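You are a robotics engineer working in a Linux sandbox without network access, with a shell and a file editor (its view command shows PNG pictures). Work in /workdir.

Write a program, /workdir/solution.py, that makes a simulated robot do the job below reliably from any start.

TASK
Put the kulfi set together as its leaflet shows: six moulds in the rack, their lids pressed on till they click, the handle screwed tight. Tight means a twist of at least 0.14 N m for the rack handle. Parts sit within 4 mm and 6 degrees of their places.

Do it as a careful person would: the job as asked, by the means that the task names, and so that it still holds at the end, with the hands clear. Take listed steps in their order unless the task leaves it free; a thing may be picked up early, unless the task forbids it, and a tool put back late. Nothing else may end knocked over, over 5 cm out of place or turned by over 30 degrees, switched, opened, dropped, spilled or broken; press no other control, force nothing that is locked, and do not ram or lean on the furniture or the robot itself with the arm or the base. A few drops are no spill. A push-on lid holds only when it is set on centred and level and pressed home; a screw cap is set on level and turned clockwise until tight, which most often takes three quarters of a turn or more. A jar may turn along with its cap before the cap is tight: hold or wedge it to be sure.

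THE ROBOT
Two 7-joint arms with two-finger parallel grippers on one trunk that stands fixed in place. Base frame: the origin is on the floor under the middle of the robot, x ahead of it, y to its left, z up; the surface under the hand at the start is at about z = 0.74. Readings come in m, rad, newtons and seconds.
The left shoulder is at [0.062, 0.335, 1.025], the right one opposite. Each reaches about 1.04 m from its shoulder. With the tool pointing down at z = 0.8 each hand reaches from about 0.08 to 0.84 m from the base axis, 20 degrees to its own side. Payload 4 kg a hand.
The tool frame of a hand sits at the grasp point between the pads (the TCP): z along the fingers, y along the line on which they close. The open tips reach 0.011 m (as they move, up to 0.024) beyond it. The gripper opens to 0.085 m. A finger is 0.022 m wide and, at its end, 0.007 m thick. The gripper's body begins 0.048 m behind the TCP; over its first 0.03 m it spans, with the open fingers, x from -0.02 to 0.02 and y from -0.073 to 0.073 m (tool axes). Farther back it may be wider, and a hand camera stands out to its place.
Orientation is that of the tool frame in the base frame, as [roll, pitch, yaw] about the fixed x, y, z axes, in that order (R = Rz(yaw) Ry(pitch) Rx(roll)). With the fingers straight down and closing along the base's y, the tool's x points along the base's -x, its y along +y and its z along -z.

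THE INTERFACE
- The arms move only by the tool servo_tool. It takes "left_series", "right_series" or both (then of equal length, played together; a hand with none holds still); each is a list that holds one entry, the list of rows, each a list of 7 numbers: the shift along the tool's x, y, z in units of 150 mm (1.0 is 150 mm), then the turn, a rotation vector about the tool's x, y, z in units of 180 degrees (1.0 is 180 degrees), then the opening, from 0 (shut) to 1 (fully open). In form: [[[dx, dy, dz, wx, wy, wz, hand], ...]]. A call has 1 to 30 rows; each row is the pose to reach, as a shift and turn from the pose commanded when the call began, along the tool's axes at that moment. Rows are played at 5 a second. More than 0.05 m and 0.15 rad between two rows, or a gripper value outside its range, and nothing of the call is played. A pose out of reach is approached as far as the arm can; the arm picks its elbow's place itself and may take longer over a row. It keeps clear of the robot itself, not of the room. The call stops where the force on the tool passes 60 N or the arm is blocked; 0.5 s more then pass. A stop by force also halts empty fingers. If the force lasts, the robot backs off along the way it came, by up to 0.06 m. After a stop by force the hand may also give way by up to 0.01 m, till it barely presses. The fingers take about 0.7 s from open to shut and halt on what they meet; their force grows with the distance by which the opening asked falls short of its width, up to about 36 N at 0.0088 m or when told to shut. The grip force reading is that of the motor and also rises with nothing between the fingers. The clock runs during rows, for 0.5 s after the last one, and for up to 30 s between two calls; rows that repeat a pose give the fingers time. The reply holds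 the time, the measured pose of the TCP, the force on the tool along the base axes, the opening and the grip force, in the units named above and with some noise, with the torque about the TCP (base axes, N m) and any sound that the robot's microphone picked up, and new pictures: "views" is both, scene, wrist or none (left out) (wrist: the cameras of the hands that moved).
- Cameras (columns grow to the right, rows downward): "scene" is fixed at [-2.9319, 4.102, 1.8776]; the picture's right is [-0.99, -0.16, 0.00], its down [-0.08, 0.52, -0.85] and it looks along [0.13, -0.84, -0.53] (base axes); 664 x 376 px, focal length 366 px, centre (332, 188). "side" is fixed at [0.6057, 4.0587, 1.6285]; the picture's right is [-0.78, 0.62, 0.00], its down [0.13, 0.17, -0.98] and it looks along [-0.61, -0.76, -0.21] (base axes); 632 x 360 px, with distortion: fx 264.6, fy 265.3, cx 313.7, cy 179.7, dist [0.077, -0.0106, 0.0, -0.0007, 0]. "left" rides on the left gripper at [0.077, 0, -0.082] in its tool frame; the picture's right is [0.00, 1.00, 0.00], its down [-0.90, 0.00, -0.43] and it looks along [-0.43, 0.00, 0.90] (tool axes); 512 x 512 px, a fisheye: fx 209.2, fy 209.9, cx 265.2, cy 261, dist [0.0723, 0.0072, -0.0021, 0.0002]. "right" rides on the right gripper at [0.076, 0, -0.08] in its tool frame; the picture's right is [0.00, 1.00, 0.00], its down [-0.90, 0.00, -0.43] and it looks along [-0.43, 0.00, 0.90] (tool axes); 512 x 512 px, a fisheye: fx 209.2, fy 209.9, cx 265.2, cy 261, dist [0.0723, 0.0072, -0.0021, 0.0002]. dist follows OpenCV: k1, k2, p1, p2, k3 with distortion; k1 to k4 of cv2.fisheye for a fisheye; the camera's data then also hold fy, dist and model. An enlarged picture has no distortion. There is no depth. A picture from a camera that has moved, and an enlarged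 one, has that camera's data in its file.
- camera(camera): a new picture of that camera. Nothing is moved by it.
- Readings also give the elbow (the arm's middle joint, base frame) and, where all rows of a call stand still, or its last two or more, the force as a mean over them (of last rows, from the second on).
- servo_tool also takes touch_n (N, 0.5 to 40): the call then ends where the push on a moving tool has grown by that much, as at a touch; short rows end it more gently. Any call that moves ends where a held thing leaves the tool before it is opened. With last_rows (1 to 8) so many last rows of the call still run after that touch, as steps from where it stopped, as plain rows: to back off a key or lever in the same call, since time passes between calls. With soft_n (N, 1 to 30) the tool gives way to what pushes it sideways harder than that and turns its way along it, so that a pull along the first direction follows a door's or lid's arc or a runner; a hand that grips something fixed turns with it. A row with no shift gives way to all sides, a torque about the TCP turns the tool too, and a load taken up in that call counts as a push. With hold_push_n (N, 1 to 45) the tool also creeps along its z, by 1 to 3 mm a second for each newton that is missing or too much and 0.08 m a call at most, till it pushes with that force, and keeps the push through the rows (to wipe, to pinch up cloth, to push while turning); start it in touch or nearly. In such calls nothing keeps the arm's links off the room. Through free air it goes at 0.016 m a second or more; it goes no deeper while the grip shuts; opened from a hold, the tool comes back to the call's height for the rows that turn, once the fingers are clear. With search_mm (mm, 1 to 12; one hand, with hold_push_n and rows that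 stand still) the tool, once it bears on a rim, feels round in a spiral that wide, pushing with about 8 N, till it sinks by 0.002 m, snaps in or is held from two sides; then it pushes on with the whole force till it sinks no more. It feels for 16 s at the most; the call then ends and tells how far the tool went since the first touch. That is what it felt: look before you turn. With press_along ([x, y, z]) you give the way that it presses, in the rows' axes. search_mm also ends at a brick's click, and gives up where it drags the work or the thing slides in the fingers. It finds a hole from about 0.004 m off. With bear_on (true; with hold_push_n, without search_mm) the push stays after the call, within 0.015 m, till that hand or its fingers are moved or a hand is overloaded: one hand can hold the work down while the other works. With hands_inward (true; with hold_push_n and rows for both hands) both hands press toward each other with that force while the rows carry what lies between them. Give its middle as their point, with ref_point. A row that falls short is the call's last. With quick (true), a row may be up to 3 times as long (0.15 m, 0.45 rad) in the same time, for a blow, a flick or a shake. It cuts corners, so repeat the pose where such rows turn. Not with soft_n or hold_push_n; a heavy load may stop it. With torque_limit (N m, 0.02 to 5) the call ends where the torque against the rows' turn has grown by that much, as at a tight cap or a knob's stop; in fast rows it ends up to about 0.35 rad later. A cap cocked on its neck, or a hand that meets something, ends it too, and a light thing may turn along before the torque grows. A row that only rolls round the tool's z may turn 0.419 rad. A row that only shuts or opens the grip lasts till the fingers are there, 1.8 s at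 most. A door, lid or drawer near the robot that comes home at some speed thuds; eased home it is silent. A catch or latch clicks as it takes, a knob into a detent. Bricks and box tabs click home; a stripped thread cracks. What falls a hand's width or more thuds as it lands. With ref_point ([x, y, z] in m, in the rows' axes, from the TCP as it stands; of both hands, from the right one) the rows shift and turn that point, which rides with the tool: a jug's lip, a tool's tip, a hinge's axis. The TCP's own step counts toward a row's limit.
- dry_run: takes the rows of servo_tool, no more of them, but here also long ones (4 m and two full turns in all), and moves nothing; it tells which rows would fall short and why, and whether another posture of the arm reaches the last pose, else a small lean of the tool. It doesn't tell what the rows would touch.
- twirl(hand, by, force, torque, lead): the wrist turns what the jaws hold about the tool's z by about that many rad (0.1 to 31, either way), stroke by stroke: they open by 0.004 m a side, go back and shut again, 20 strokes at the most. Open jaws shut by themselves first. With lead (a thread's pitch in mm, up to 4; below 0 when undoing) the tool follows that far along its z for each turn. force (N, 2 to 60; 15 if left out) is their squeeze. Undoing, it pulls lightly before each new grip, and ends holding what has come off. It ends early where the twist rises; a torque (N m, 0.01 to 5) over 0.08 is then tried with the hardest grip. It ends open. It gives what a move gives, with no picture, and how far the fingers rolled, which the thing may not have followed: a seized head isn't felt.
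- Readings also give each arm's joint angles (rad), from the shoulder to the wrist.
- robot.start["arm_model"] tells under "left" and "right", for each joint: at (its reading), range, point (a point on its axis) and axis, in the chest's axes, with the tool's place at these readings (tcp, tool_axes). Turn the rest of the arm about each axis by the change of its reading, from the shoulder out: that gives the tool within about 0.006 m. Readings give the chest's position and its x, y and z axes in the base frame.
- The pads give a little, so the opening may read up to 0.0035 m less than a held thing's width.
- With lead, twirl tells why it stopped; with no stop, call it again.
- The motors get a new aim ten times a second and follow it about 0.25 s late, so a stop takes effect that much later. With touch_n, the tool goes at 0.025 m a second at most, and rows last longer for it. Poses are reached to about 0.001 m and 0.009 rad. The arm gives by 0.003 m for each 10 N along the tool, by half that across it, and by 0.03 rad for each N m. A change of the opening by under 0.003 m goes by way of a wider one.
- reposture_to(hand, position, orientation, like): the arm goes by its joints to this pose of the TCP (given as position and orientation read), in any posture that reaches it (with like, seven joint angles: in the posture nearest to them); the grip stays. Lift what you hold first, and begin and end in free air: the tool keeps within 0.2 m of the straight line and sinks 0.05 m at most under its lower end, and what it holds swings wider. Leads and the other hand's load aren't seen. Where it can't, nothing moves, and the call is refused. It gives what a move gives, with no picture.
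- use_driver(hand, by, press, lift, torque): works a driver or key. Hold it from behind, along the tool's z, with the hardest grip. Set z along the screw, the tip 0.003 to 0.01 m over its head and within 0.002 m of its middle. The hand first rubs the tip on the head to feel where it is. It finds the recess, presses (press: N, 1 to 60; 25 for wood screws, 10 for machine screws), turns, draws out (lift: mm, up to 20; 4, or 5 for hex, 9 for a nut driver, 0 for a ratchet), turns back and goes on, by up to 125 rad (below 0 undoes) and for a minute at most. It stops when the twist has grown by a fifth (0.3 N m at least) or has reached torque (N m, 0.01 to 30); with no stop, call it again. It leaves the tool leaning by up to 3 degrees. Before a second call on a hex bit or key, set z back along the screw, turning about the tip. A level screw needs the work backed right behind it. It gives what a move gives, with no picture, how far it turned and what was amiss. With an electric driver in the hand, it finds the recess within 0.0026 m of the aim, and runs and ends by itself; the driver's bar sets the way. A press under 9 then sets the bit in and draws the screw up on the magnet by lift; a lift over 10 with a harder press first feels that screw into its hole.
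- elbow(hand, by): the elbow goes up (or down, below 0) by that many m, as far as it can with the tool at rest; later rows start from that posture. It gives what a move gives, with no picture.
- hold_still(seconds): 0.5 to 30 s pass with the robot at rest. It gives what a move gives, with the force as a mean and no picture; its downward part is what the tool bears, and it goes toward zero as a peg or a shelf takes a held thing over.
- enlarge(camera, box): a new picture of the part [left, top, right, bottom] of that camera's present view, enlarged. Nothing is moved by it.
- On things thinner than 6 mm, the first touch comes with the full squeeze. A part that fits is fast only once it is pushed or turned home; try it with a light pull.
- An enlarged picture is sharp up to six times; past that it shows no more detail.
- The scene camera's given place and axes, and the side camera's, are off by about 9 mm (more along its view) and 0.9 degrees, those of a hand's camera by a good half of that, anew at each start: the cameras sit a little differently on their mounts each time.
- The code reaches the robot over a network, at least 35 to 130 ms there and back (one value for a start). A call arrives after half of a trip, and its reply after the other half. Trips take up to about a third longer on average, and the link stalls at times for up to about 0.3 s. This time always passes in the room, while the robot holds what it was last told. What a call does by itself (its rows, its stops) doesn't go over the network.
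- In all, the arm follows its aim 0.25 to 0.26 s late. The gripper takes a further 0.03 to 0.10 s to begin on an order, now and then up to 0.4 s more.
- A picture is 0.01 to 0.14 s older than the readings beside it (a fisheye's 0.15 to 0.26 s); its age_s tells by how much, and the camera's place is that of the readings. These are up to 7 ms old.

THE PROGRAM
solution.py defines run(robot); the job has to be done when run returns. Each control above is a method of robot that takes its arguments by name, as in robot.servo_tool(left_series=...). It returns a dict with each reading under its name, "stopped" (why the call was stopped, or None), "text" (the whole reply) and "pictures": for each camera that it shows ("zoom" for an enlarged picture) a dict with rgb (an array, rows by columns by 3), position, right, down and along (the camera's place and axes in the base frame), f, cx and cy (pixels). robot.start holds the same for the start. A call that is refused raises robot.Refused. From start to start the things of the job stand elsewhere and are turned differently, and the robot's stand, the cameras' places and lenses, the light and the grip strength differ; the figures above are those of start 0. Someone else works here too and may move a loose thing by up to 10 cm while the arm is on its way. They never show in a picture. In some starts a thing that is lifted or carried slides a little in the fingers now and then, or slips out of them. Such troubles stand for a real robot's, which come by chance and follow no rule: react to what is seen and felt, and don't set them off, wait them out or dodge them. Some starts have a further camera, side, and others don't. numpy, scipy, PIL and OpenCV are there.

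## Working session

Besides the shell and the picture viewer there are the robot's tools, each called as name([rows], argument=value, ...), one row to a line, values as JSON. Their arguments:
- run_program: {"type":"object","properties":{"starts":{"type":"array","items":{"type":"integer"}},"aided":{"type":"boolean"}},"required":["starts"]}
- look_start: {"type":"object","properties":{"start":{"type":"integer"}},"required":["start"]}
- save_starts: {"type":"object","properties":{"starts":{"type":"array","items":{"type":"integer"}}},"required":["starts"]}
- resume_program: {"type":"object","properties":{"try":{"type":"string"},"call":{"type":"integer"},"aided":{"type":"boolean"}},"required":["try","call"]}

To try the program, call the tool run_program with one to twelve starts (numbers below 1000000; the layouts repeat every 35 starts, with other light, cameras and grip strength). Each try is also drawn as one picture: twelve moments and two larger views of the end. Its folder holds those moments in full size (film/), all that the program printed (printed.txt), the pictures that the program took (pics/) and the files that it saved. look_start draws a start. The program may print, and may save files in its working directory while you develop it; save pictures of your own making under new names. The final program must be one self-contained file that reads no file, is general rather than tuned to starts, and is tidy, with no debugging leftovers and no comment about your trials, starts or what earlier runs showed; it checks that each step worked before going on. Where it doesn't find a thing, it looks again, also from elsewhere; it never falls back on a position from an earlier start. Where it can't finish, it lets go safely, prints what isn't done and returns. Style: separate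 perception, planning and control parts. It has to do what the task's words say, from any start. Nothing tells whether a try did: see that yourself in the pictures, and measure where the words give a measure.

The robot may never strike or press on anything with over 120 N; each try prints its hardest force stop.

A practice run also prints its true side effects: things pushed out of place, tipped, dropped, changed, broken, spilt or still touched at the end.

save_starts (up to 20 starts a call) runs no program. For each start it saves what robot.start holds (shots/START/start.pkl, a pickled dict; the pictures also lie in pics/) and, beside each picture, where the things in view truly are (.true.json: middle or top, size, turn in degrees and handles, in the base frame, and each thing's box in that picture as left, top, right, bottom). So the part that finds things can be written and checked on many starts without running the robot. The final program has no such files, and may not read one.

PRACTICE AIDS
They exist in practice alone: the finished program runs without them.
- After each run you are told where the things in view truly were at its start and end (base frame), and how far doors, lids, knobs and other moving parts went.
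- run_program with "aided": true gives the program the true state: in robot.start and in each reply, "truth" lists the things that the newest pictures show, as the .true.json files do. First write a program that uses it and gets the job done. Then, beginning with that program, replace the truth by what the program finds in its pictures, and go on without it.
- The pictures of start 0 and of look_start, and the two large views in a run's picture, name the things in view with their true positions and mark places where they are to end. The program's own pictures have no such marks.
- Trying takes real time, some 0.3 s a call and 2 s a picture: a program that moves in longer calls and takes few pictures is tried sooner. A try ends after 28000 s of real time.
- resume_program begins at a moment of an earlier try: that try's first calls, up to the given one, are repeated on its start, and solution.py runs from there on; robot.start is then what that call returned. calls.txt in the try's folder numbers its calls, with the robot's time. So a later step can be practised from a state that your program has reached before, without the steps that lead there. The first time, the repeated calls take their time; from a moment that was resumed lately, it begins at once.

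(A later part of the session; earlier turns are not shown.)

```bash
cd /workdir && cat src/20_view.py
```

```text
# ======================================================================================
# Perception
# ======================================================================================

class View:
    """A picture of a hand's camera. The mount is that camera's error: a shift and a turn in its own axes."""

    def __init__(self, picture, mount, tool, width, table=None, load=None):
        self.picture, self.tool, self.width, self.load = picture, tool, width, load
        self.image = cv2.GaussianBlur(picture["rgb"].astype(np.float32), (0, 0), 0.7)
        self.remount(mount)
        self.table = self.table_colour() if table is None else table

    def remount(self, mount):
        stated = Pose(np.array(self.picture["position"]),
                      np.stack([self.picture[k] for k in ("right", "down", "along")], 1))
        self.camera = stated @ Pose(mount[:3], turn(mount[3:]))
        self.eye, self.mount = self.camera.p, mount
        return self

    def project(self, points):
        return project(self.picture, (points - self.eye) @ self.camera.R)

    def sample(self, pixels, image=None):
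        pixels = pixels.astype(np.float32)
        return cv2.remap(self.image if image is None else image, pixels[..., 0], pixels[..., 1],
                         cv2.INTER_LINEAR, borderMode=cv2.BORDER_REPLICATE)

    def table_colour(self):
        """The logarithm of the table's colour round the camera's foot."""
        points = np.stack(np.meshgrid(*[np.linspace(-0.3, 0.3, 40)] * 2, [0]), -1)[:, :, 0] + [*self.eye[:2], TABLE]
        use = self.shows(points) & (points[..., 0] > SURELY_TABLE) & (points[..., 1] > -0.46)
        if use.sum() < 20:
            return np.median(np.log(self.image + 4), (0, 1))
        return np.median(np.log(self.sample(self.project(points))[use] + 4), 0)

    def tone(self, points):
        """Brightness, redness and blueness against the table's, for a sheet of points."""
        red, green, blue = np.moveaxis(np.log(self.sample(self.project(points)) + 4) - self.table, 2, 0)
        return np.dstack([(red + green + blue) / 3, red - green, blue - (red + green) / 2]).astype(np.float32)

    def shows(self, points, margin=0.001):
        """Which points lie inside the picture and not behind the gripper or its load."""
        pixels = self.project(points)
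        rows, columns = self.image.shape[:2]
        seen = (pixels.min(-1) > 3) & (pixels[..., 0] < columns - 4) & (pixels[..., 1] < rows - 4)
        if "dist" in self.picture:
            seen &= np.linalg.norm(pixels - [self.picture["cx"], self.picture["cy"]], axis=-1) < 0.475 * columns
        to_tool = self.tool.inverse()
        seen &= past_fingers(to_tool.place(self.eye), to_tool.place(points), self.width, margin)
        for piece in self.load.moved(self.tool).pieces(12) if self.load else []:
            seen &= ~hidden_by(self, hull_of(self, piece), points, 0.006)
        return seen


def project(lens, points):
    """Pixels of points that are given in the camera's own axes."""
    if "dist" in lens:
        radius = np.maximum(np.hypot(points[..., 0], points[..., 1]), 1e-9)
        angle = np.arctan2(radius, points[..., 2])
        scale = angle * np.polyval([*lens["dist"][::-1], 1], angle ** 2) / radius
    else:
        scale = 1 / np.maximum(points[..., 2], 1e-3)
    focal = [lens["f"], lens.get("fy", lens["f"])]
    return points[..., :2] * scale[..., None] * focal + [lens["cx"] - 0.5, lens["cy"] - 0.5]


# ---------------------------------------------------------------- outlines of the parts

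def hull_of(view, points):
    """The corners of the outline of a convex set of points, in order."""
    toward = axes_from(points.mean(0) - view.eye, np.array([0.6, 0.7, 0.4]))
    local = (points - view.eye) @ toward
    flat = (local[:, :2] / np.maximum(local[:, 2:], 1e-3)).astype(np.float32)
    return points[cv2.convexHull(flat, returnPoints=False)[:, 0]]


def hidden_by(view, hull, points, slack):
    """Which points lie behind that outline, or less than the slack beside it."""
    rays, corners = points - view.eye, hull - view.eye
    walls = unit(np.cross(corners, np.roll(corners, -1, 0)))
    walls *= np.sign(walls @ corners.mean(0))[:, None]
    return (rays @ walls.T).min(-1) > -slack


def strung(corners, spacing, sight=UP):
    """Points along a closed polygon, evenly spaced as seen along a line of sight, and its direction at each."""
    sides = np.roll(corners, -1, 0) - corners
    lengths = np.linalg.norm(np.cross(sides, sight), axis=1)
    ends = np.cumsum(lengths)
    at = np.arange(spacing / 2, ends[-1], spacing)
    k = np.searchsorted(ends, at)
    return corners[k] + sides[k] * (1 - (ends[k] - at) / lengths[k])[:, None], unit(sides[k])


def circle(part, offset, radius, spacing):
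    count = int(2 * np.pi * radius / spacing)
    out = level(np.arange(count) * 2 * np.pi / count) @ part.pose.R.T
    return part.pose.place(offset) + radius * out, np.cross(part.pose.axis, out), out


def outline(view, parts, covers=(), spacing=0.002):
    """The edges of these parts that the view should show: points, and the edge's direction at each."""
    pieces = [(part, piece) for part in [*parts, *covers] for piece in part.pieces(96 if part.kind == "rack" else 48)]
    hulls = [hull_of(view, piece) for _, piece in pieces]
    found = []
    for k, (part, piece) in enumerate(pieces):
        if part not in parts:
            continue
        plate = part.kind == "rack" and np.ptp(piece[:, 0]) > PLATE_RADIUS
        edges = [strung(hulls[k], spacing * (2 if plate else 1), unit(piece.mean(0) - view.eye))]
        if part.kind == "mould" and (view.eye - part.along(MOULD_LENGTH)) @ part.pose.axis > 0.02:
            points, ahead, _ = circle(part, MOULD_LENGTH * UP, MOULD_RADIUS - 0.0004, spacing)
            inner = hidden_by(view, hulls[k], points, -0.0012)
            edges.append((points[inner], ahead[inner]))
        if plate:
            for hole in range(6):
                points, ahead, out = circle(part, hole_offset(hole) + PLATE_HEIGHT * UP, HOLE_RADIUS, spacing)
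                sharp = (unit(view.eye - points) * out).sum(1) > -0.1
                edges.append((points[sharp], ahead[sharp]))
        points, ahead = (np.vstack(column) for column in zip(*edges))
        seen = view.shows(points)
        for j, (other, other_piece) in enumerate(pieces):
            if j == k:
                continue
            behind = hidden_by(view, hulls[j], points, 0.0007)
            if other.kind == "rack":
                behind &= points[:, 2] < other_piece[:, 2].max() + 0.003
            elif part.kind == "rack" or (part.kind, other.kind) == ("mould", "lid"):
                behind &= points[:, 2] < other_piece[:, 2].max()
            elif other is not part:
                behind &= np.linalg.norm(other.middle - view.eye) < np.linalg.norm(part.middle - view.eye)
            seen &= ~behind
        found.append((points[seen], ahead[seen]))
    return tuple(np.vstack(column) for column in zip(*found))


def share_in_sight(view, part, covers):
    """The share of a part's outline that these other parts don't hide."""
    return len(outline(view, [part], covers)[0]) / max(1, len(outline(view, [part])[0]))


# ---------------------------------------------------------------- fitting outlines to edges

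class EdgeSearch:
    """The edges that a picture has across an outline, up to so many pixels to either side of it."""

    def __init__(self, view, points, ahead, reach):
        self.pixels = view.project(points)
        tangents = unit(view.project(points + 1e-4 * ahead) - self.pixels)
        self.normals = tangents[:, ::-1] * [1, -1]
        steps = np.arange(-np.ceil(reach) - 1.5, np.ceil(reach) + 1.6, 0.5)
        lines = self.pixels[:, None] + steps[:, None] * self.normals[:, None]
        strips = np.stack([view.sample(lines + s * tangents[:, None]) for s in (-1.5, 0, 1.5)])
        colours = strips.mean(0)
        across = np.linalg.norm(colours[:, 3:] - colours[:, :-3], axis=2) / 1.5
        lengthwise = np.linalg.norm(strips[2] - strips[0], axis=2)[:, 1:-2] / 3
        contrast = across / (0.02 * colours.mean(2)[:, 1:-2] + 1.5)
        before, here, after = across[:, :-2], across[:, 1:-1], across[:, 2:]
        peak = (here >= before) & (here > after) & (here > 1.5 * lengthwise[:, 1:-1])
        self.steps = steps[2:-3] + 0.25
        self.offsets = self.steps + 0.25 * (before - after) / np.minimum(before - 2 * here + after, -1e-6)
        self.strength = peak * (contrast ** 2 / (contrast ** 2 + 1))[:, 1:-1]

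    def votes(self, shifts, blur):
        """The support for each row of shifts, a shift being a number of pixels for each point."""
        near = np.zeros_like(self.strength)
        for step in np.arange(-int(4 * blur), int(4 * blur) + 1):
            near = np.maximum(near, np.roll(self.strength, step, 1) * np.exp(-0.5 * (step / 2 / blur) ** 2))
        index = np.rint((shifts - self.steps[0]) * 2).astype(int)
        inside = (index >= 0) & (index < len(self.steps))
        return (near[np.arange(len(near)), np.clip(index, 0, len(self.steps) - 1)] * inside).sum(1)

    def nearest(self, blur):
        """For each point the offset of its best edge, and a weight for it."""
        weights = self.strength * np.exp(-0.5 * (self.steps / blur) ** 2)
        rows, best = np.arange(len(weights)), weights.argmax(1)
        return np.where(weights.max(1) > 0, self.offsets[rows, best], 0), weights[rows, best]


def fit(views, parts, play, axes=np.eye(3), pivot=None, covers=()):
    """Moves the parts, as one body, onto the edges in the views.

    The play tells how far they may be off: three shifts and three turns in the given axes, about the pivot.
    Returns the moved parts and the share of their outline that lies on edges.
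    """
    play = np.asarray(play, float)
    free = np.flatnonzero(play)
    basis = (np.kron(np.eye(2), axes) * play)[:, free]
    pivot = parts[0].middle if pivot is None else pivot
    random = np.random.default_rng(0)
    total, support = np.zeros(len(free)), 0.0
    for span in (1, 0.6, 0.3, 0.12, 0, 0, 0):
        searches, slopes = [], []
        for view in views:
            points, ahead = outline(view, parts, covers)
            if len(points) < 12:
                continue
            moves = basis[:3].T[:, None] + np.cross(basis[3:].T[:, None], points - pivot)
            drift = (view.project(points + 1e-3 * moves) - view.project(points)) / 1e-3
            reach = min(60, 3 + span * np.linalg.norm(drift, axis=(0, 2)).max())
            searches.append(EdgeSearch(view, points, ahead, reach))
            slopes.append((drift * searches[-1].normals).sum(2))
        if not searches:
            return parts, 0.0
        J = np.hstack(slopes)
        if span:
            tries = np.vstack([np.zeros(len(free)), random.uniform(-span, span, (3000, len(free)))])
            blur = max(0.8, span * np.abs(J).mean() * 0.06 * len(free))
            votes = sum(search.votes(tries @ slope, blur) for search, slope in zip(searches, slopes))
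            step = tries[(votes / J.shape[1] - 0.01 * ((total + tries) ** 2).sum(1)).argmax()]
        else:
            offsets, weights = np.hstack([search.nearest(1.0) for search in searches])
            step = np.linalg.solve((J * weights) @ J.T + 4 * np.eye(len(free)), (J * weights) @ offsets - 4 * total)
            support = weights.mean()
        total += step
        move = basis @ step
        parts = [replace(part, pose=part.pose.turned(move[3:], pivot).shifted(move[:3])) for part in parts]
        pivot = pivot + move[:3]
    return parts, support
```

```bash
cd /workdir && cat src/25_find.py | head -330
```

```text
def calibrate(views, rack):
    """The camera's mount that makes all these views of the bare rack agree, and the poorest view's support."""
    def rack_at(x):
        return standing("rack", *x[:3])

    def misses(x):
        pose = rack_at(x).pose
        rows = [np.sqrt(weights) * ((view.remount(x[3:]).project(pose.place(local)) - edges) * normals).sum(1)
                for view, (local, edges, normals, weights) in zip(views, matches)]
        return np.concatenate([*rows, x[3:] / np.repeat([0.005, 0.01], 3)])

    x = np.r_[rack.pose.p[:2], heading_of(rack.pose.R[:, 0]), np.zeros(6)]
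    racks = [fit([view.remount(x[3:])], [rack], [0.02, 0.02, 0, 0, 0, 0.08])[0] for view in views]
    racks = [fit([view], seen, [0.003, 0.003, 0.012, 0.02, 0.02, 0.03])[0][0] for view, seen in zip(views, racks)]
    for _ in range(3):
        matches = []
        for view, seen in zip(views, racks):
            points, ahead = outline(view, [seen])
            if len(points) < 50:
                return x[3:], rack, 0.0
            search = EdgeSearch(view, points, ahead, 3)
            offsets, weights = search.nearest(1.2)
            matches.append((seen.pose.inverse().place(points), search.pixels + offsets[:, None] * search.normals,
                            search.normals, weights))
        x = least_squares(misses, x, x_scale=1e-3, loss="soft_l1", f_scale=0.5).x
        misses(x)
        racks = [rack_at(x)] * len(views)
    return x[3:], rack_at(x), min(match[3].mean() for match in matches)


# ---------------------------------------------------------------- the table seen from above

CELL = 0.002
GRID = np.stack(np.meshgrid(np.arange(0.16, 1.08, CELL), np.arange(-0.72, 0.50, CELL), indexing="ij"), -1)


class TopView:
    """Views laid flat at some height and blended; the steeper a view looks down on a cell, the more it counts.

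    For each cell it holds the tone, the edge as edges_in gives it, and the sum of the views' weights.
    """

    def __init__(self, views, height):
        points, sums = np.dstack([GRID, np.full(GRID.shape[:2], TABLE + height)]), 0
        for view in views:
            shown = cv2.erode(view.shows(points[::4, ::4], 0.005).astype(np.uint8), None)
            shown = cv2.resize(shown, GRID.shape[1::-1], interpolation=cv2.INTER_NEAREST)
            weight, tone = np.float32(shown * unit(view.eye - points)[..., 2] ** 6), view.tone(points)
            sums += weight[..., None] * np.dstack([tone, edges_in(tone), np.ones_like(weight)])
        self.weight = sums[..., 5]
        self.tone, self.edges = np.split(sums[..., :5] / (sums[..., 5:] + 0.005), [3], axis=2)


def edges_in(image):
    """The directions of an image's edges as unit vectors of the doubled angle, shorter where an edge is faint."""
    down, right = (cv2.Sobel(image, -1, *order) / 8 for order in ((0, 1), (1, 0)))
    doubled = np.dstack([(down ** 2 - right ** 2).sum(2), 2 * (down * right).sum(2)])
    return doubled / ((down ** 2 + right ** 2).sum(2, keepdims=True) + 0.03 ** 2)


def peaks(score, floor, count, apart):
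    """The cells of the highest peaks of a map."""
    high = (score == ndimage.maximum_filter(score, int(apart / CELL))) & (score > floor)
    return [tuple(cell) for cell in np.argwhere(high)[np.argsort(-score[high])[:count]]]


def plan_of(part):
    """A part's edges as they are seen from far above: points and directions."""
    rings = []
    for piece in part.pieces(36):
        corners = cv2.convexHull(piece[:, :2].astype(np.float32), returnPoints=False)[:, 0]
        rings.append(strung(piece[corners] * [1, 1, 0], 0.001))
    return tuple(np.vstack(column) for column in zip(*rings))


def at_cells(layer, points):
    """A map's values under these points."""
    cells = np.rint((points[..., :2] - GRID[0, 0]) / CELL).astype(int).clip(0, np.array(GRID.shape[:2]) - 1)
    return layer[cells[..., 0], cells[..., 1]]


def match_plan(edges, plan, step, span):
    """For each cell, how well the plan matches the edges there at the best of some headings, and that heading."""
    best, best_heading = np.zeros((2, *GRID.shape[:2]))
    x, y, columns, rows = cv2.boundingRect(edges.any(2).astype(np.uint8))
    window = np.s_[y:y + rows + 1, x:x + columns + 1]
    for heading in np.radians(np.arange(-span / 2, span / 2, step)):
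        points, ahead = (column @ turn(heading * UP).T for column in plan)
        cells = np.rint(points[:, :2] / CELL).astype(int)
        half = np.abs(cells).max(0) + 2
        stencil = np.zeros((*(2 * half + 1), 2), np.float32)
        doubled = np.stack([ahead[:, 1] ** 2 - ahead[:, 0] ** 2, -2 * ahead[:, 0] * ahead[:, 1]], 1)
        np.add.at(stencil, tuple((cells + half).T), doubled / len(points))
        stencil = cv2.GaussianBlur(stencil, (0, 0), 0.6)
        score = sum(cv2.filter2D(edges[window][..., k], -1, stencil[..., k], borderType=cv2.BORDER_CONSTANT)
                    for k in (0, 1))
        best_heading[window][score > best[window]] = heading
        best[window] = np.maximum(best[window], score)
    return best, best_heading


def match_circle(top, radius):
    return match_plan(top.edges, circle(standing("rack", 0, 0), np.zeros(3), radius, 0.001)[:2], 1, 1)[0]


def steepest(views, point, count=2):
    """The views that look down on the point most steeply, among those that show it."""
    shown = [view for view in views if view.shows(point[None], 0.004)[0]]
    return sorted(shown, key=lambda view: -unit(view.eye - point)[2])[:count]


def find_wall(views):
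    """The y of the dark seam where the table meets the wall on the right, or None."""
    top = TopView(views, 0)
    seam = ndimage.gaussian_filter(top.tone[..., 0], (3, 1.5), order=(0, 2))
    seam += 0.2 * ndimage.gaussian_filter(top.tone[..., 2], (3, 3), order=(0, 1))
    seam[ndimage.minimum_filter(top.weight, 9) < 0.02] = 0
    rows = (GRID[:, 0, 0] > 0.3) & (GRID[:, 0, 0] < 0.75)
    score = np.median(ndimage.maximum_filter1d(seam[rows], 3, axis=1), axis=0) * (GRID[0, :, 1] < -0.35)
    return GRID[0, score.argmax(), 1] if score.max() > 0.002 else None


def find_leaflet(views):
    """The leaflet's pose, from the straight edge of its foot with bare table before it and paper behind, or None."""
    top = TopView(views, 0.003)
    along = np.arange(-LEAFLET_WIDTH / 2, LEAFLET_WIDTH / 2, 0.001)[:, None] * NORTH
    score, heading = match_plan(top.edges, (along, np.tile(NORTH, (len(along), 1))), 1, 20)
    paper = ndimage.uniform_filter(top.tone[..., 2].clip(0, 0.15), (7, int(LEAFLET_WIDTH / CELL)))
    score *= (np.roll(paper, -7, 0) - np.roll(paper, 9, 0)).clip(0)
    score *= (np.abs(GRID[..., 0] - 0.8) < 0.2) & (GRID[..., 1] < 0.2)
    cells = peaks(score, 0.01, 1, 0.05)
    return Pose(np.array([*GRID[cells[0]], TABLE]), turn(heading[cells[0]] * UP)) if cells else None


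def on_leaflet(leaflet, points):
    """Which of these points lie where the leaflet stands or where it hides the table."""
    if leaflet is None:
        return np.zeros(points.shape[:-1], bool)
    x, y, _ = np.moveaxis(leaflet.inverse().place(points), -1, 0)
    return (x > -0.008) & (np.abs(y) < LEAFLET_WIDTH / 2 + 0.01 + 0.15 * x)


# ---------------------------------------------------------------- finding the parts

WHITE = (-0.09, 0.2)    # the redness and blueness of white against the table
LID_HUES = {"green": (-0.45, 0.12), "yellow": (0.15, 0.2), "pink": (1.38, 0.1)}    # each with its least strength
SET = {"mould": 6, "green lid": 2, "yellow lid": 2, "pink lid": 2, "handle": 1}
# The share of a part's outline that must lie on edges: where it is expected, to be worth a close look, to be certain.
SEEN, LIKELY, SURE = 0.38, 0.45, 0.55


def likeness(tone, colour):
    """How clearly a tone has a lid's hue, which glare leaves as it is; less than 0 where it doesn't."""
    (hue, least), (red, blue) = LID_HUES[colour], tone[1:] - WHITE
    return red * np.sin(hue) - blue * np.cos(hue) - 3 * abs(red * np.cos(hue) + blue * np.sin(hue)) - least


def tones_in(views, part, covers):
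    """For each view that shows the part past the covers, the low, middle and high tones inside its outline."""
    points = part.pieces(16)[0]
    points = points.mean(0) + 0.55 * (points - points.mean(0))
    posts = np.reshape([post for cover in covers for post in posts_of(cover)], (-1, 4))
    tones = [view.tone(points[None])[0][view.shows(points) & past_posts(view.eye, points, posts)] for view in views]
    return [np.percentile(inside, [20, 50, 80], axis=0) for inside in tones if len(inside) >= 8]


def colour_of(views, part, covers=()):
    """The lid colour that shows best inside the part's outline in any of the views, or ""."""
    return max([(0, "")] + [(likeness(tone, colour), colour) for _, tone, _ in tones_in(views, part, covers)
                            for colour in COLOURS])[1]


def looks_like(views, part, covers=()):
    """Whether the tones inside a part's outline fit its kind: even and of no other colour, or grey to black."""
    for low, tone, high in tones_in(views, part, covers)[:1]:
        if part.kind == "lid":
            even = high[0] - low[0] < (0.5 if part.pose.axis[2] > 0.9 else 1.5)
            return even and colour_of(views, part, covers) in ("", part.colour)
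        return abs(tone[1]) < 0.2 and tone[2] > (0.04 if part.kind == "handle" and tone[0] > -1.3 else -0.12)
    return False


def overflow(view, lid):
    """The share of a lid's outline with the lid's colour beyond it, which tells of a taller thing in its place."""
    sight = unit(lid.middle - view.eye)
    points, _ = strung(hull_of(view, lid.pieces(24)[0]), 0.004, sight)
    ring = points + 0.007 * unit(np.cross(sight, np.cross(points - lid.middle, sight)))
    return np.mean([likeness(tone, lid.colour) > 0 for tone in view.tone(ring[None])[0]] & view.shows(ring))


def shows_hollow(view, lid):
    """Whether a flat lid has its open side up. Its wall then makes edges inside the rim; its top has but a dimple."""
    face = lid.middle + LID_HEIGHT / 2 * np.sign(lid.pose.axis[2]) * lid.pose.axis
    spokes = face + (level(SPINS) @ lid.pose.R.T)[:, None] * np.arange(0.002, 0.018, 0.001)[:, None]
    tones = view.tone(spokes)[..., 0]
    return np.median(np.ptp(tones[:, 9:], axis=1) - np.ptp(tones[:, :7], axis=1)) > 0.06


def refit(views, part, reach, covers=()):
    """The part as it rests within that reach of where it was, and its support; 0 if it looks wrong on the table."""
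    if abs(part.pose.axis[2]) > 0.9:
        (part,), support = fit(views, [part], [reach, reach, 0, 0, 0, 0], covers=covers)
        if part.kind == "lid" and support and shows_hollow(views[0], part) != (part.pose.axis[2] < 0):
            part = upturned(part)
    else:
        axes = axes_from(UP, part.pose.axis)
        (part,), support = fit(views, [part], [2 * reach, reach, 0, 0, 0, 30 * reach], axes, covers=covers)
    return part, support * (part.middle[2] > TABLE + PLATE_HEIGHT or looks_like(views, part, covers))


def seek_nearby(views, part, covers, hopeless=-1.0):
    """The part as the views show it near where it was thought to be, and its support.

    A highlight or a shadow can pass for an edge, so unless the fit is good or hopeless it is sought from all sides.
    """
    first = refit(views, part, 0.007, covers)
    if not hopeless < first[1] < SURE + 0.05:
        return first
    axes = turn(heading_of(part.pose.axis) * UP)
    fits = [refit(views, part.moved(Pose(axes @ [along, aside, 0])), 0.006, covers)
            for along, aside in product((-0.009, 0.009), (-0.014, -0.005, 0.005, 0.014))]
    fits = [(seen, support) for seen, support in fits
            if support > LIKELY and share_in_sight(views[0], seen, covers) > 0.5]
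    return max([first, *fits], key=lambda entry: entry[1])


def refit_load(view):
    """The view's load as the fingers really hold it.

    It counts as slid only where that fits clearly better, and as tumbled only where no slide fits well.
    """
    def refitted(tilt, shift, swing):
        part = replace(load, pose=load.pose.turned(tilt * tool.R[:, 1], pivot))
        (part,), _ = fit([view], [part], [shift, 0.0015, shift, 0.02, swing, 0.02], tool.R, pivot)
        (part,), support = fit([view], [part], [0.001, 0.001, 0.001, 0.01, 0.02, 0.01], tool.R, pivot)
        return part, support

    tool, pivot = view.tool, view.tool.place(0.013 * UP)
    load, view = view.load.moved(tool), View(view.picture, view.mount, tool, view.width, view.table)
    best, bar = load, 0
    for shift, swing, least in ((0.003, 0.04, SEEN), (0.008, 0.15, 0.6), (0.012, 0.5, 0.68)):
        part, support = refitted(0, shift, swing)
        if support > max(least, bar):
            best, bar = part, support + 0.06
        if bar > 0.9:
            break
    for tilt in (-0.3, 0.3, -0.5, 0.5, -0.7, 0.7, -0.9, 0.9) if bar < 0.66 else ():
        part, support = refitted(tilt, 0.01, 0.2)
        if support > max(0.8, bar) and view.shows(part.pose.p[None])[0]:
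            best, bar = part, support + 0.06
    print("   load", round(bar - 0.06, 2), ((best.middle - load.middle) @ tool.R * 1000).round(1), np.degrees((best.pose.axis - load.pose.axis) @ tool.R).round(1))  # dev
    return best.moved(tool.inverse())


def refit_rack(views, rack, reach):
    """The rack within that reach of where it was, and its support. What it holds may lean, so the plate decides."""
    (plate, *held), rough = fit(views, rack.parts(), [reach, reach, 0, 0, 0, 10 * reach], pivot=rack.plate.pose.p)
    (plate,), fine = fit(views, [plate], [0.0015, 0.0015, 0, 0, 0, 0.01], covers=held)
    return replace(rack, plate=plate), max(rough, fine)


def refit_seat(view, rack, kind, hole=None):
    """That part in its place on the rack, where it may lean a little about its foot, and its support."""
    if kind == "handle":
        part, others = rack.handle or rack.seat(kind), replace(rack, turned=None)
        play = [0.001, 0.001, 0.002, 0.04, 0.04, 0]
    else:
        part, others = rack.seat(kind, hole), rack.filled(hole, "")
        play = [0.0005, 0.0005, 0.0005, 0.025, 0.025, 0]
    foot = (rack.seat("mould", hole) if kind == "lid" else part).pose.p
    (part,), support = fit([view], [part], play, pivot=foot, covers=others.parts())
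    return part, support


def read_rack(view, rack):
    """The rack with what the view clearly shows in its holes and on its stud; else with what was there before."""
    for hole in range(6):
        supports = {kind: refit_seat(view, rack, kind, hole)[1] for kind in ("mould", "lid")}
        print("   hole", hole, *np.round(list(supports.values()), 2), repr(rack.holes[hole]), end=";")  # dev
        if max(supports.values()) > SURE:
            rack = rack.filled(hole, max(supports, key=supports.get))
    support = refit_seat(view, rack, "handle")[1]
    print("   handle", round(support, 2), rack.handle is not None)  # dev
    return replace(rack, turned=(rack.turned or 0.0) if support > (SEEN if rack.handle else SURE) else None)


def lids_astray(view, rack):
    """The holes whose lids the view doesn't show in their places."""
    fits = {hole: refit_seat(view, rack, "lid", hole) for hole in range(6)}
    print("   lids", [(round(float(np.linalg.norm(lid.middle - rack.seat("lid", hole).middle)) * 1000, 1), round(float(s), 2)) for hole, (lid, s) in fits.items()])  # dev
    return {hole for hole, (lid, support) in fits.items()
            if support < SEEN or np.linalg.norm(lid.middle - rack.seat("lid", hole).middle) > 0.0035}


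def first_moved(view, scene, spot):
    """A thing of the set near the spot that the view doesn't show where it was, or None."""
    for part in scene.loose:
        covers = [other for other in scene.parts() if other is not part]
        if np.linalg.norm(part.middle - spot) > 0.2 or not view.shows(part.pieces(12)[0]).mean() > 0.8:
            continue
        if share_in_sight(view, part, covers) > 0.8:
            support = fit([view], [part], [0.004, 0.004, 0, 0, 0, 0], covers=covers)[1]
            print("      near", part.name, round(support, 2)) if support < 0.55 else 0  # dev
            if support < 0.3:
                return part
    plate = scene.rack.plate
    if np.linalg.norm(plate.pose.p - spot) < 0.28 and view.shows(plate.pieces(24)[0]).mean() > 0.5:
        support = refit_rack([view], scene.rack, 0.003)[1]
        print("      near rack", round(support, 2)) if support < 0.55 else 0  # dev
        if support < 0.3:
            return plate
    return None


def find_rack(views, former):
    """The rack that was formerly so, as the view shows it that shows it best, or None."""
    rings = {"": (PLATE_HEIGHT, HOLE_RADIUS), "mould": (MOULD_SEAT + MOULD_LENGTH, MOULD_RADIUS),
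             "lid": (LID_SEAT + LID_HEIGHT, LID_RADIUS)}
    found = []
    for view in views:
        rim = match_circle(TopView([view], PLATE_HEIGHT), PLATE_RADIUS)
        cells = peaks(rim, 0.15, 2, 0.05)
        maps = {content: ndimage.maximum_filter(match_circle(TopView([view], rings[content][0]), rings[content][1]), 3)
                for content in set(former.holes) if cells}
        for cell, spin in product(cells, np.radians(np.arange(-30, 30, 1.5))):
            draft = standing("rack", *GRID[cell], heading_of(former.plate.pose.R[:, 0]) + spin)
            scores = [at_cells(maps[content], draft.pose.place(hole_offset(hole)))
                      for hole, content in enumerate(former.holes)]
            found.append((rim[cell] * np.mean(scores), view, draft))
    quality, view, draft = max(found, key=lambda entry: entry[0], default=(0, None, None))
```

```bash
cd /workdir && cat src/25_find.py | tail -n +331
```

```text
    drafts = [([view], replace(former, plate=draft), SEEN if quality > 0.15 else SURE)] if draft else []
    drafts += [([view], former, SURE) for view in steepest(views, former.plate.along(LID_SEAT))]
    fits = [(*refit_rack(seen, draft, 0.004), least) for seen, draft, least in drafts]
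    print("   rack quality", round(quality, 2), [round(f[1], 2) for f in fits])  # dev
    return max((entry for entry in fits if entry[1] > entry[2]), key=lambda entry: entry[1], default=[None])[0]


def work_area(scene):
    """The cells where loose parts may be."""
    points = np.dstack([GRID, np.full(GRID.shape[:2], TABLE)])
    return ((GRID[..., 0] > 0.19) & (GRID[..., 1] > scene.wall) & (GRID[..., 1] < 0.43)
            & ~on_leaflet(scene.leaflet, points)
            & (np.linalg.norm(points - scene.rack.plate.pose.p, axis=2) > PLATE_RADIUS))


def drafts_by_plan(top, area, shape, span, floor, count):
    """Likely places of a shape, which is a part that rests at the origin."""
    score, heading = match_plan(top.edges, plan_of(shape), min(10, span), span)
    return [shape.moved(Pose(np.array([*GRID[cell], 0]), turn(heading[cell] * UP)))
            for cell in peaks(score * area, floor, count, 0.014)]


def foreign(tone):
    """Where a tone isn't that of the table, in light, in shade or with its pale sheen."""
    sheen = 0.25 * tone[..., 0].clip(0, 0.15)
    return (np.abs(tone[..., 1]) > 0.12) | (tone[..., 2] > 0.08 + sheen) | (tone[..., 2] < -0.25)


def stands_alone(top, part):
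    """Whether there is bare table round most of the part."""
    points, _ = plan_of(part)
    ring = points + 0.014 * unit(points - points.mean(0))
    return np.mean(~foreign(at_cells(top.tone, ring)) & (at_cells(top.weight, ring) > 0.02)) > 0.5


def missing(scene, loads):
    """How many parts of each name are neither in the scene nor in a hand."""
    names = [part.name for part in [*scene.parts(), *loads]]
    return {name: count - names.count(name) for name, count in SET.items() if count > names.count(name)}


def find_on_table(views, scene, wanted):
    """Parts of these names that may lie or stand on the table, each with its support."""
    low, high, area = TopView(views, 0.013), TopView(views, HANDLE_LENGTH - 0.004), work_area(scene)
    searches = [(low, standing("lid", 0, 0), 1, 0.2, 16), (low, lying("lid", 0, 0, 0), 180, 0.3, 10),
                (high, standing("handle", 0, 0), 1, 0.1, 30), (low, lying("handle", 0, 0, 0), 360, 0.3, 10),
                (low, lying("mould", 0, 0, 0), 360, 0.22, 24), (low, upturned(standing("mould", 0, 0)), 1, 0.2, 24)]
    drafts = [draft for top, shape, *limits in searches if any(shape.kind in name for name in wanted)
              for draft in drafts_by_plan(top, area, shape, *limits)]
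    found = []
    for draft in scene.loose + drafts:
        seen = steepest(views, draft.middle, 3)
        draft = replace(draft, colour=colour_of(seen, draft) if draft.kind == "lid" else "")
        if draft.name in wanted and stands_alone(low, draft) and looks_like(seen, draft):
            part, support = seek_nearby(seen[:2], draft, scene.rack.parts(), hopeless=SEEN)
            if part.kind == "lid":
                support -= 1.5 * np.mean([overflow(view, part) for view in seen])
            found.append((part, support))
    return found


def stray_edges(view, known):
    """The edges in a view that the known parts don't account for, thinned to lines."""
    ridges = cv2.Canny(np.uint8(64 * np.log((view.image + 8) / 8)), 2.5, 2.5, L2gradient=True)
    for pixel in view.project(outline(view, known, spacing=0.001)[0]):
        cv2.circle(ridges, np.rint(pixel).astype(int).tolist(), 3, 0, -1)
    return edges_in(np.log(view.image + 8)) * (ridges[..., None] > 0)


def sketch(kind):
    """A few points on the sides and rims of a part that is seen from its y, about its middle.

    Returns them with the edge's direction at each and the way that its rim faces: 1 up, -1 down, 0 on a side.
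    """
    rows = []
    for piece in SHAPES[kind]:
        heights, radii = np.transpose(piece)
        for height, side in product(np.arange(heights[0] + 0.005, heights[-1], 0.01), (-1, 1)):
            rows.append([side * np.interp(height, heights, radii), 0, height, *UP, 0])
        for (height, radius), facing in ((piece[0], -1), (piece[-1], 1)):
            for x, y, _ in level(np.arange(0.3, 2 * np.pi, 0.01 / radius)) if radius > 0.01 else []:
                rows.append([radius * x, radius * y, height, -y, x, 0, facing])
    rows = np.array(rows)
    return rows[:, :3] - Part(kind, Pose(np.zeros(3))).middle, rows[:, 3:6], rows[:, 6]


def rate_poses(view, edges, kind, poses):
    """For poses that come as rows (middle, axis): the length of outline that lies on edges, and its whole length."""
    points, ahead, facing = sketch(kind)
    middles, axes = poses[:, None, :3], poses[:, None, 3:]
    across = unit(np.cross(middles - view.eye, axes))
    frames = np.hstack([across, np.cross(across, axes), axes])
    pixels = view.project(middles + points @ frames)
    right, down = np.moveaxis(view.project(middles + (points + 0.001 * ahead) @ frames) - pixels, 2, 0)
    shown = (facing * ((view.eye - middles) * axes).sum(2) >= 0) | (points[:, 1] > 0)
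    lengths, under = np.hypot(right, down) + 1e-6, view.sample(pixels, edges)
    votes = (under[..., 0] * (right ** 2 - down ** 2) - under[..., 1] * 2 * right * down) / lengths
    return np.stack([(votes * shown).sum(1), (lengths * shown).sum(1)], 1)


def drafts_by_chance(views, known, centre, kind):
    """Likely poses of a part that lies near the centre in any way; the best of many random ones are bred in rounds."""
    random, edges = np.random.default_rng(0), [stray_edges(view, known) for view in views]
    middles = centre + random.uniform(-1, 1, (150000, 3)) * [0.12, 0.12, 0.05]
    poses = np.hstack([middles, random.normal(size=middles.shape)])
    for blur, count in ((0.005, 3000), (0.004, 2000), (0.003, 1000), (0.002, 500), (0.0015, 300), (0.001, 200)):
        poses[:, 3:], sums = unit(poses[:, 3:]), 0
        for view, sharp in zip(views, edges):
            pixels = blur * view.picture["f"] / np.linalg.norm(view.eye - centre)
            blurred = cv2.GaussianBlur(sharp, (0, 0), pixels) * np.float32(2.5 * pixels)
            blurred /= np.linalg.norm(blurred, axis=2, keepdims=True).clip(1)
            sums += np.vstack([rate_poses(view, blurred, kind, some) for some in np.array_split(poses, 40)])
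        poses = poses[np.argsort(-sums[:, 0] / (sums[:, 1] + 6 * len(views)))]
        cells = np.floor(poses / blur / np.repeat([3, 100], 3))
        best = poses[np.sort(np.unique(cells, axis=0, return_index=True)[1])[:count]]
        poses = np.vstack([best, *(best + blur * random.normal(size=(29, *best.shape)) * [0.7, 0.7, 1.5, 30, 30, 30])])
    apart = np.triu(cdist(*[best * np.repeat([1, 0.025], 3)] * 2) < 0.012, 1).sum(0) == 0
    return [sloping(kind, pose[:3], heading_of(pose[3:]), np.arcsin(pose[5])) for pose in best[apart][:6]]


def find_on_rack(views, scene, wanted):
    """Parts of these names that may have fallen onto the rack or against it, each with its support."""
    def refitted(part, reach):
        axes = axes_from(part.pose.axis, UP + 0.1 * EAST)
        (part,), support = fit(views, [part], [reach] * 3 + [30 * reach] * 2 + [0], axes, covers=scene.parts())
        return part, support

    found = []
    for kind in sorted({name.split()[-1] for name in wanted}):
        for draft in drafts_by_chance(views, scene.parts(), scene.rack.plate.along(0.08), kind):
            part, support = refitted(refitted(draft, 0.004)[0], 0.0015)
            part = replace(part, colour=colour_of(views, part) if kind == "lid" else "")
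            print("      on rack", part.name, (part.middle - scene.rack.plate.pose.p).round(3), part.pose.axis.round(2), round(support, 2), round(share_in_sight(views[0], part, scene.parts()), 2)) if support > 0.45 else 0  # dev
            if (part.name in wanted and share_in_sight(views[0], part, scene.parts()) > 0.4
                    and not any(coincide(part, other) for other in scene.parts())):
                found.append((part, support))
    return found


def likeliest(found, scene, wanted):
    """Of parts that come with their support, as many as are wanted of each name; and those of them that are certain."""
    def likelihood(part, support):
        among_clutter = part.middle[1] > 0.24 or part.middle[0] > 0.88
        return support - 0.1 * among_clutter - 0.15 * min(2, sum(coincide(part, other) for other in scene.doubted))

    chosen, certain = [], []
    for part, support in sorted(found, key=lambda pair: -likelihood(*pair)):
        print("     ", part.name, part.middle.round(3), round(support, 2)) if support > .3 and globals().get("VERB") else 0  # dev
        spare = wanted[part.name] - sum(other.name == part.name for other in chosen)
        if support > LIKELY and spare and not any(overlap(part, other) for other in chosen):
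            chosen.append(part)
            certain += [part] * int(likelihood(part, support) > SURE)
    return chosen, certain


def find_clutter(views, scene):
    """Places (x, y, top) of all else that stands near the parts; it is taken to be as high as the pan support."""
    points = np.dstack([GRID, np.full(GRID.shape[:2], TABLE + 0.005)])[::5, ::5]
    weights, odd = np.zeros((2, len(views), *points.shape[:2]))
    for k, view in enumerate(views):
        top = TopView([view], 0.005)
        tone = cv2.medianBlur(np.ascontiguousarray(top.tone), 3)
        weights[k], odd[k] = top.weight[::5, ::5], cv2.dilate(foreign(tone).astype(np.uint8), None)[::5, ::5]
        for piece in [piece for part in scene.parts() for piece in part.pieces(16)]:
            footed = np.vstack([piece, piece * [1, 1, 0] + TABLE * UP])
            weights[k, hidden_by(view, hull_of(view, footed), points, 0.01)] = 0
    there = ((weights * odd).sum(0) > 0.6 * weights.sum(0) + 0.01) & (points[..., 1] > scene.wall + 0.02)
    there &= (points[..., 0] > SURELY_TABLE) & ~on_leaflet(scene.leaflet, points)
    there &= np.min([np.linalg.norm(points - part.middle, axis=2) for part in scene.parts()], 0) < 0.2
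    rays = np.array([view.eye for view in views])[weights.argmax(0)[there]] - points[there]
    return np.vstack([points[there] + rays / rays[:, 2:] * rise for rise in (0.015, 0.055)])
```

```bash
cd /workdir && cat src/50_job.py | head -330
```

```text
PARKED = {"right": np.array([0, -0.15, 0, 1.9, 0, 1.3, 0]), "left": np.array([0.3, -0.15, 0, 1.9, 0, 1.3, 0])}
SURVEY_SPOTS = {"right": [(0.44, -0.36), (0.76, -0.36), (0.76, -0.12)],
                "left": [(0.44, -0.12), (0.42, 0.12), (0.74, 0.12)]}
FURTHER_SPOTS = {"right": [(0.28, -0.36), (0.6, -0.25), (0.9, -0.42)],
                 "left": [(0.28, -0.03), (0.35, 0.3), (0.62, 0.3), (0.88, 0.18), (0.6, 0.0)]}


class Robot:
    """The two arms and what they know of the scene: getting about and looking."""

    def __init__(self, robot):
        self.arms = [Arm(robot, hand) for hand in HANDS]
        self.scene = Scene()
        self.calibrated = set()
        self.setbacks = 0       # mishaps in the present step; the more there were, the more the plans are varied
        self.alarmed = False    # whether a thing near the hand's way was found moved since the last grip
        self.random = np.random.default_rng(0)

    # ------------------------------------------------------------ getting about

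    def other(self, arm):
        return self.arms[1 - self.arms.index(arm)]

    def whim(self):
        return 0.5 * min(self.setbacks, 4) * self.random.random()

    def planner(self, arm, width=None, load=None, without=None, give=0.0, alone=True):
        """A planner for the arm; alone, it takes the other arm to be parked."""
        other = self.other(arm)
        balls = other.kinematics.envelope(PARKED[other.hand] if alone else other.posture, other.width)
        return Planner(arm.kinematics, arm.posture, Space(self.scene, balls, without, give),
                       arm.width if width is None else width, load or arm.load, self.whim)

    def rise(self, arm):
        """Lifts the hand above all things, and lets go of what it isn't meant to carry."""
        if arm.load is None and arm.opening == 0:
            arm.set_fingers(arm.width + 0.009)
        above = self.planner(arm).raised(arm.tool)
        if above.p[2] > arm.tool.p[2] + 0.01:
            arm.glide(above)

    def travel(self, arm, posture):
        self.rise(arm)
        route = self.planner(arm, alone=False).route(posture, self.random)
        if route is None:
            raise Mishap(f"the {arm.hand} arm has no free way")
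        for leg in route:
            arm.swing(leg)

    def park(self, arm):
        if np.abs(arm.posture - PARKED[arm.hand]).max() > 0.1:
            self.travel(arm, PARKED[arm.hand])

    def go(self, arm, approach, alone=True):
        """Brings the arm to the approach's lookout; alone, with the other arm out of its way."""
        if approach is None:
            raise Mishap(f"the {arm.hand} arm can't get where it is needed")
        if alone:
            self.park(self.other(arm))
        self.travel(arm, approach.posture)
        arm.call("hold_still", seconds=0.5)

    def descend(self, arm, planner, approach, offset):
        """Brings the tool to that offset from the approach's goal, provided that the way on to the goal is free."""
        above = approach.goal.shifted(offset)
        if not planner.can_follow(arm.posture, [approach.hover, above, approach.goal]):
            raise Mishap(f"the way down isn't free for the {arm.hand} hand")
        if arm.tool.angle_to(approach.hover) > 0.1:
            arm.glide(approach.hover)
        arm.reach(above)

    def ascend(self, arm, approach):
        """Takes the tool up, first the way that leads between the fingers, and back to the approach's lookout."""
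        arm.glide(arm.tool.shifted(0.035 * upward(arm.tool.R[:, 1])))
        arm.glide(approach.hover)
        if arm.tool.angle_to(approach.lookout) > 0.1:
            arm.glide(approach.lookout)

    # ------------------------------------------------------------ looking

    def overview(self, spots):
        """Whole pictures from above these spots of the table; after a mishap, from a little beside them."""
        views, stray = [], 0.04 * (self.setbacks > 0)
        for arm in sorted(self.arms, key=lambda arm: -np.abs(arm.posture - PARKED[arm.hand]).max()):
            for spot in self.random.uniform(np.subtract(spots[arm.hand], stray), np.add(spots[arm.hand], stray)):
                approach = self.planner(arm).best(viewpoints(np.array([*spot, TABLE]), 0.31, slant_cost=8))
                if approach:
                    self.go(arm, approach)
                    views.append(arm.look())
        return views

    def look_round_rack(self, arm, distance, radius):
        """Views of what lies within that radius of the rack's middle, from several sides."""
        middle, views = self.scene.rack.plate.along(PLATE_HEIGHT), []
        for approach in varied_approaches(self.planner(arm), middle, distance, 4):
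            self.go(arm, approach)
            views.append(arm.look(middle, radius))
        return views

    def locate_rack(self, views):
        rack = find_rack(views, self.scene.rack or Rack(standing("rack", 0, 0, np.pi / 2)))
        self.scene.rack = rack or self.scene.rack
        return rack is not None

    def calibrate(self):
        """Measures how each hand's camera sits on its mount, from several views of the bare rack."""
        views = [arm.first_view for arm in self.arms]
        self.scene.wall = self.scene.wall or find_wall(views)
        if (self.setbacks or not self.locate_rack(views)) and not self.locate_rack(self.overview(SURVEY_SPOTS)):
            raise Mishap("the rack isn't to be seen")
        for arm in [arm for arm in self.arms if arm not in self.calibrated]:
            mount, plate, support = calibrate(self.look_round_rack(arm, 0.23, 0.115), self.scene.rack.plate)
            print("   mount", arm.hand, mount * 1000, plate.pose.p, support)  # dev
            if support < 0.5:
                raise Mishap(f"the {arm.hand} camera's views of the rack don't agree")
            arm.mount, self.scene.rack = mount, Rack(plate)
            self.calibrated.add(arm)

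    def survey(self):
        """Finds all things anew."""
        scene, views = self.scene, self.overview(SURVEY_SPOTS)
        scene.wall = find_wall(views) or scene.wall or NEAREST_WALL
        scene.leaflet = find_leaflet(views) or scene.leaflet
        if not self.locate_rack(views):
            raise Mishap("the rack isn't to be seen")
        if self.setbacks:
            self.inspect_rack()
        loads = [arm.load for arm in self.arms if arm.load]
        wanted = missing(replace(scene, loose=[]), loads)
        found = find_on_table(views, scene, wanted)
        if missing(replace(scene, loose=likeliest(found, scene, wanted)[1]), loads) or self.setbacks > 2:
            print("   further")  # dev
            views += self.overview(FURTHER_SPOTS)
            found += find_on_table(views, scene, wanted)
        certain = replace(scene, loose=likeliest(found, scene, wanted)[1])
        if self.setbacks and missing(certain, loads):
            print("   round the rack", missing(certain, loads))  # dev
            found += find_on_rack(self.look_round_rack(self.free_arm(), 0.28, 0.14), certain, missing(certain, loads))
        scene.loose, _ = likeliest(found, scene, wanted)
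        scene.clutter = find_clutter(views, scene)
        print("   survey", scene.wall, scene.rack.plate.pose.p, [(p.name, p.middle.round(3).tolist()) for p in scene.loose], len(scene.clutter))  # dev

    def free_arm(self):
        """An arm with an empty hand, opened for a clear view; if both are empty, the one that is out."""
        arm = min(self.arms, key=lambda arm: (arm.load is not None, -np.abs(arm.posture - PARKED[arm.hand]).max()))
        self.rise(arm)
        arm.set_fingers(1)
        return arm

    def inspect_rack(self):
        """Looks down on the rack to see what it holds. Returns the view."""
        arm = self.free_arm()
        self.go(arm, self.planner(arm).best(viewpoints(self.scene.rack.plate.along(LID_SEAT), 0.25, slant_cost=8)))
        view = self.measure_rack(arm)
        self.scene.rack = read_rack(view, self.scene.rack)
        return view

    def check_surroundings(self, arm, spot):
        """Makes sure that no thing of the set near the spot has been moved since the survey."""
        moved = None if self.alarmed else first_moved(arm.look(), self.scene, spot)
        if moved:
            self.alarmed = True
            self.scene.doubted.append(moved)
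            raise Mishap(f"the {moved.name} is no longer where it was")

    def measure_loose(self, arm, part, least_support=SEEN):
        """A loose part as a close look shows it."""
        self.check_surroundings(arm, part.middle)
        covers = [other for other in self.scene.parts() if other is not part]
        seen, support = seek_nearby([arm.look(part.middle, 0.06)], part, covers)
        print("   part", round(support, 2), ((seen.middle - part.middle) * 1000).round(1))  # dev
        if support < least_support:
            raise Mishap(f"the {part.name} is no longer where it was")
        self.scene.loose[self.scene.loose.index(part)] = seen
        return seen

    def measure_rack(self, arm, reach=0.004):
        view = arm.look(self.scene.rack.plate.along(0.07), 0.11)
        rack, support = refit_rack([view], self.scene.rack, reach)
        print("   rack", round(support, 2), ((rack.plate.pose.p - self.scene.rack.plate.pose.p) * 1000).round(1), np.degrees(rack.plate.pose.angle_to(self.scene.rack.plate.pose)).round(1))  # dev
        if support < SEEN:
            raise Mishap("the rack is no longer where it was")
        self.scene.rack = rack
        return view

    def measure_seat(self, arm, kind, hole):
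        """The mould or lid in a hole, or the handle on its stud, as it really sits."""
        top = self.scene.rack.seat("handle" if hole is None else "mould", hole).along(MOULD_LENGTH)
        view = arm.look(top, 0.05 if hole is None else 0.035)
        part, support = refit_seat(view, self.scene.rack, kind, hole)
        print("   seat", kind, hole, round(support, 2), ((part.along(0.08 if kind == "mould" else 0) - self.scene.rack.seat(kind, hole).along(0.08 if kind == "mould" else 0)) * 1000).round(1))  # dev
        if support < SEEN:
            raise Mishap(f"no {kind} is to be seen in its place")
        return part

    def measure_load(self, arm):
        arm.load = refit_load(arm.look(arm.held().middle, 0.03 if arm.load.kind == "lid" else 0.05))


FREE_TWIST, TIGHT, TWIST = 0.08, 0.15, 0.23    # in N m: the most a free thread needs; what will do; what is aimed at
PATIENCE = 8    # so many mishaps in one step end the job


class Job(Robot):
    """The steps of the leaflet."""

    def __init__(self, robot):
        super().__init__(robot)
        self.clicked = set()    # the holes whose lids have been pressed home
        self.placings = 0       # how often it was tried to place the present load
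        self.twists = [0.0]     # what was felt as the handle was turned
        self.approved = False   # whether the finished set has passed a last look
        self.fewest = np.inf    # the fewest steps that were ever left to do

    # ------------------------------------------------------------ fetching

    def plan_place(self, arm, load, grasp):
        goals = place_goals(load, places_for(self.scene.rack, load))
        return self.planner(arm, grasp.ajar, load).best(goals, grasp.stand_off, watched=self.scene.rack.plate)

    def cheapest(self, options):
        """The best of some options, which come as (arm, part, approach or None), or None."""
        workable = (option for option in options if option[2])
        return min(workable, key=lambda option: option[2].cost + self.whim(), default=None)

    def pick_options(self, sample, parts, grasps):
        """Ways to grip one of these parts, which are like the sample; a grip that also does for placing costs less."""
        usual = GRASPS[sample.kind]
        for arm in self.arms:
            places = {slant: self.plan_place(arm, load_at(sample, slant), usual) for slant in usual.slants}
            extra = {slant: min(place.cost, 4) if place else 5 for slant, place in places.items()}
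            for part, grasp in product(parts, grasps):
                grasp = replace(grasp, slants={slant: cost + extra[slant] for slant, cost in grasp.slants.items()})
                goals = pick_goals(part, grasp, 0.1 if self.scene.rack.bears(part) else 0.6)
                planner = self.planner(arm, grasp.opening(), without=part, give=grasp.give)
                yield arm, part, planner.best(goals, PICK_STAND_OFF, watched=part)

    def push_options(self, parts):
        for arm, part in product(self.arms, parts):
            around, through = (self.planner(arm, PRESSING_WIDTH, without=without) for without in (None, part))
            goals = [(goal, cost, shift) for goal, cost, shift in push_goals(through.space, part)
                     if all(through.hand_gap(goal.shifted(share * shift)) > 0.002 for share in (0.5, 1, 0.25, 0.75))]
            yield arm, part, next((approach for approach in around.approaches(goals, 0.06, part) if through.can_follow(
                approach.posture, [approach.hover, approach.goal, approach.goal.shifted(approach.choice)])), None)

    def fetch(self, name):
        """Picks up a part of that name, first any that lies on the rack. If none can be gripped, pushes one clear."""
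        parts = [part for part in self.scene.loose if part.name == name]
        parts = [part for part in parts if self.scene.rack.bears(part)] or parts
        if not parts:
            raise Mishap(f"no {name} is to be seen")
        tiers = grasp_tiers(parts[0].kind, self.scene.rack.bears(parts[0]))
        picks = (self.cheapest(self.pick_options(parts[0], parts, grasps)) for grasps in tiers)
        option = next(filter(None, picks), None)
        action, option = (self.pick, option) if option else (self.push, self.cheapest(self.push_options(parts)))
        if option is None:
            self.scene.doubted += parts
            raise Mishap(f"no {name} is within reach")
        try:
            action(*option)
        except Mishap:
            self.scene.doubted.append(option[1])
            raise

    def pick(self, arm, part, approach):
        """Picks the part up, unless a close look shows it the other way up, which needs a new plan."""
        grasp, slant, closing = approach.choice
        print(f"{arm.hand} picks {part.name} at", part.middle.round(3), "slant", slant, "tilt", np.degrees(np.arcsin(closing[2])).round(), "cost", round(approach.cost, 2), *(("spare", grasp.height, grasp.lift, grasp.give) if grasp.play < 0.02 else ()))  # dev
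        self.rise(arm)
        arm.set_fingers(grasp.opening(closing))
        self.go(arm, approach)
        seen = self.measure_loose(arm, part)
        if seen.pose.axis @ part.pose.axis < 0:
            return
        closing = seen.pose.R @ part.pose.R.T @ closing
        goal, _ = grip_on(seen, grasp, slant, closing)
        planner = self.planner(arm, without=seen, give=grasp.give)
        self.descend(arm, planner, replace(approach, goal=goal), 0.035 * upward(closing))
        arm.reach(goal)
        arm.grip(seen, grasp)
        self.scene.loose.remove(seen)
        arm.load, self.placings, self.alarmed = seen.moved(goal.inverse()), 0, False
        if self.scene.rack.bears(seen):
            in_hole = seen.kind == "mould" and seen.pose.axis[2] > 0.7
            arm.glide(arm.tool.shifted(0.06 * (seen.pose.axis if in_hole else UP)))
            self.rise(arm)
        else:
            self.ascend(arm, approach)
        self.measure_load(arm)

    def push(self, arm, part, approach):
        """Pushes a part along with the shut fingertips and draws them back. It has to be found anew after that.

        No grip will tell whether it is the right thing, so the close look must leave no doubt.
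        """
        self.rise(arm)
        arm.set_fingers(PRESSING_WIDTH)
        self.go(arm, approach)
        self.measure_loose(arm, part, SURE)
        self.descend(arm, self.planner(arm), approach, 0.02 * UP)
        arm.reach(approach.goal)
        print(f"{arm.hand} pushes {part.name} at", part.middle.round(3), approach.choice, arm.tool.axis)  # dev
        arm.glide(approach.goal.shifted(approach.choice), touch_n=3)
        print("   pushed", ((arm.tool.p - approach.goal.p) * 1000).round(1), arm.force)  # dev
        arm.glide(approach.goal)
        self.ascend(arm, approach)
        raise Mishap(f"the {part.name} had to be pushed into the open")

    def put_down(self, arm):
        """Lays the load on a free spot, from where it can be gripped in a better way."""
        planner = self.planner(arm, arm.grasp.ajar)
        costs = dict(resting_places(planner.space, arm.load))
        places = [(place, costs[place] + 2 * (pick.cost if pick else 10), None)
                  for _, place, pick in self.pick_options(arm.load, costs, [GRASPS[arm.load.kind]])]
        goals = [(tool.shifted(0.003 * UP), cost + 8 * abs(tool.R[2, 1]) - tool.axis[2], None)
                 for tool, cost, _ in place_goals(arm.load, places) if tool.axis[2] < -0.6]
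        approach = planner.best(goals, PICK_STAND_OFF)
        self.go(arm, approach)
        print("   put down at", approach.goal.p.round(3), round(approach.cost, 2))  # dev
        self.check_surroundings(arm, approach.goal.p)
        self.descend(arm, planner, approach, 0.02 * UP)
        arm.press(approach.goal.shifted(-0.006 * UP), 1.5)
        self.scene.loose.append(arm.load.moved(approach.goal.shifted(-0.003 * UP)))
        arm.release()
        self.ascend(arm, approach)

    # ------------------------------------------------------------ putting together

    def add(self, name):
        """Gets a part of that name one move nearer to its place."""
```

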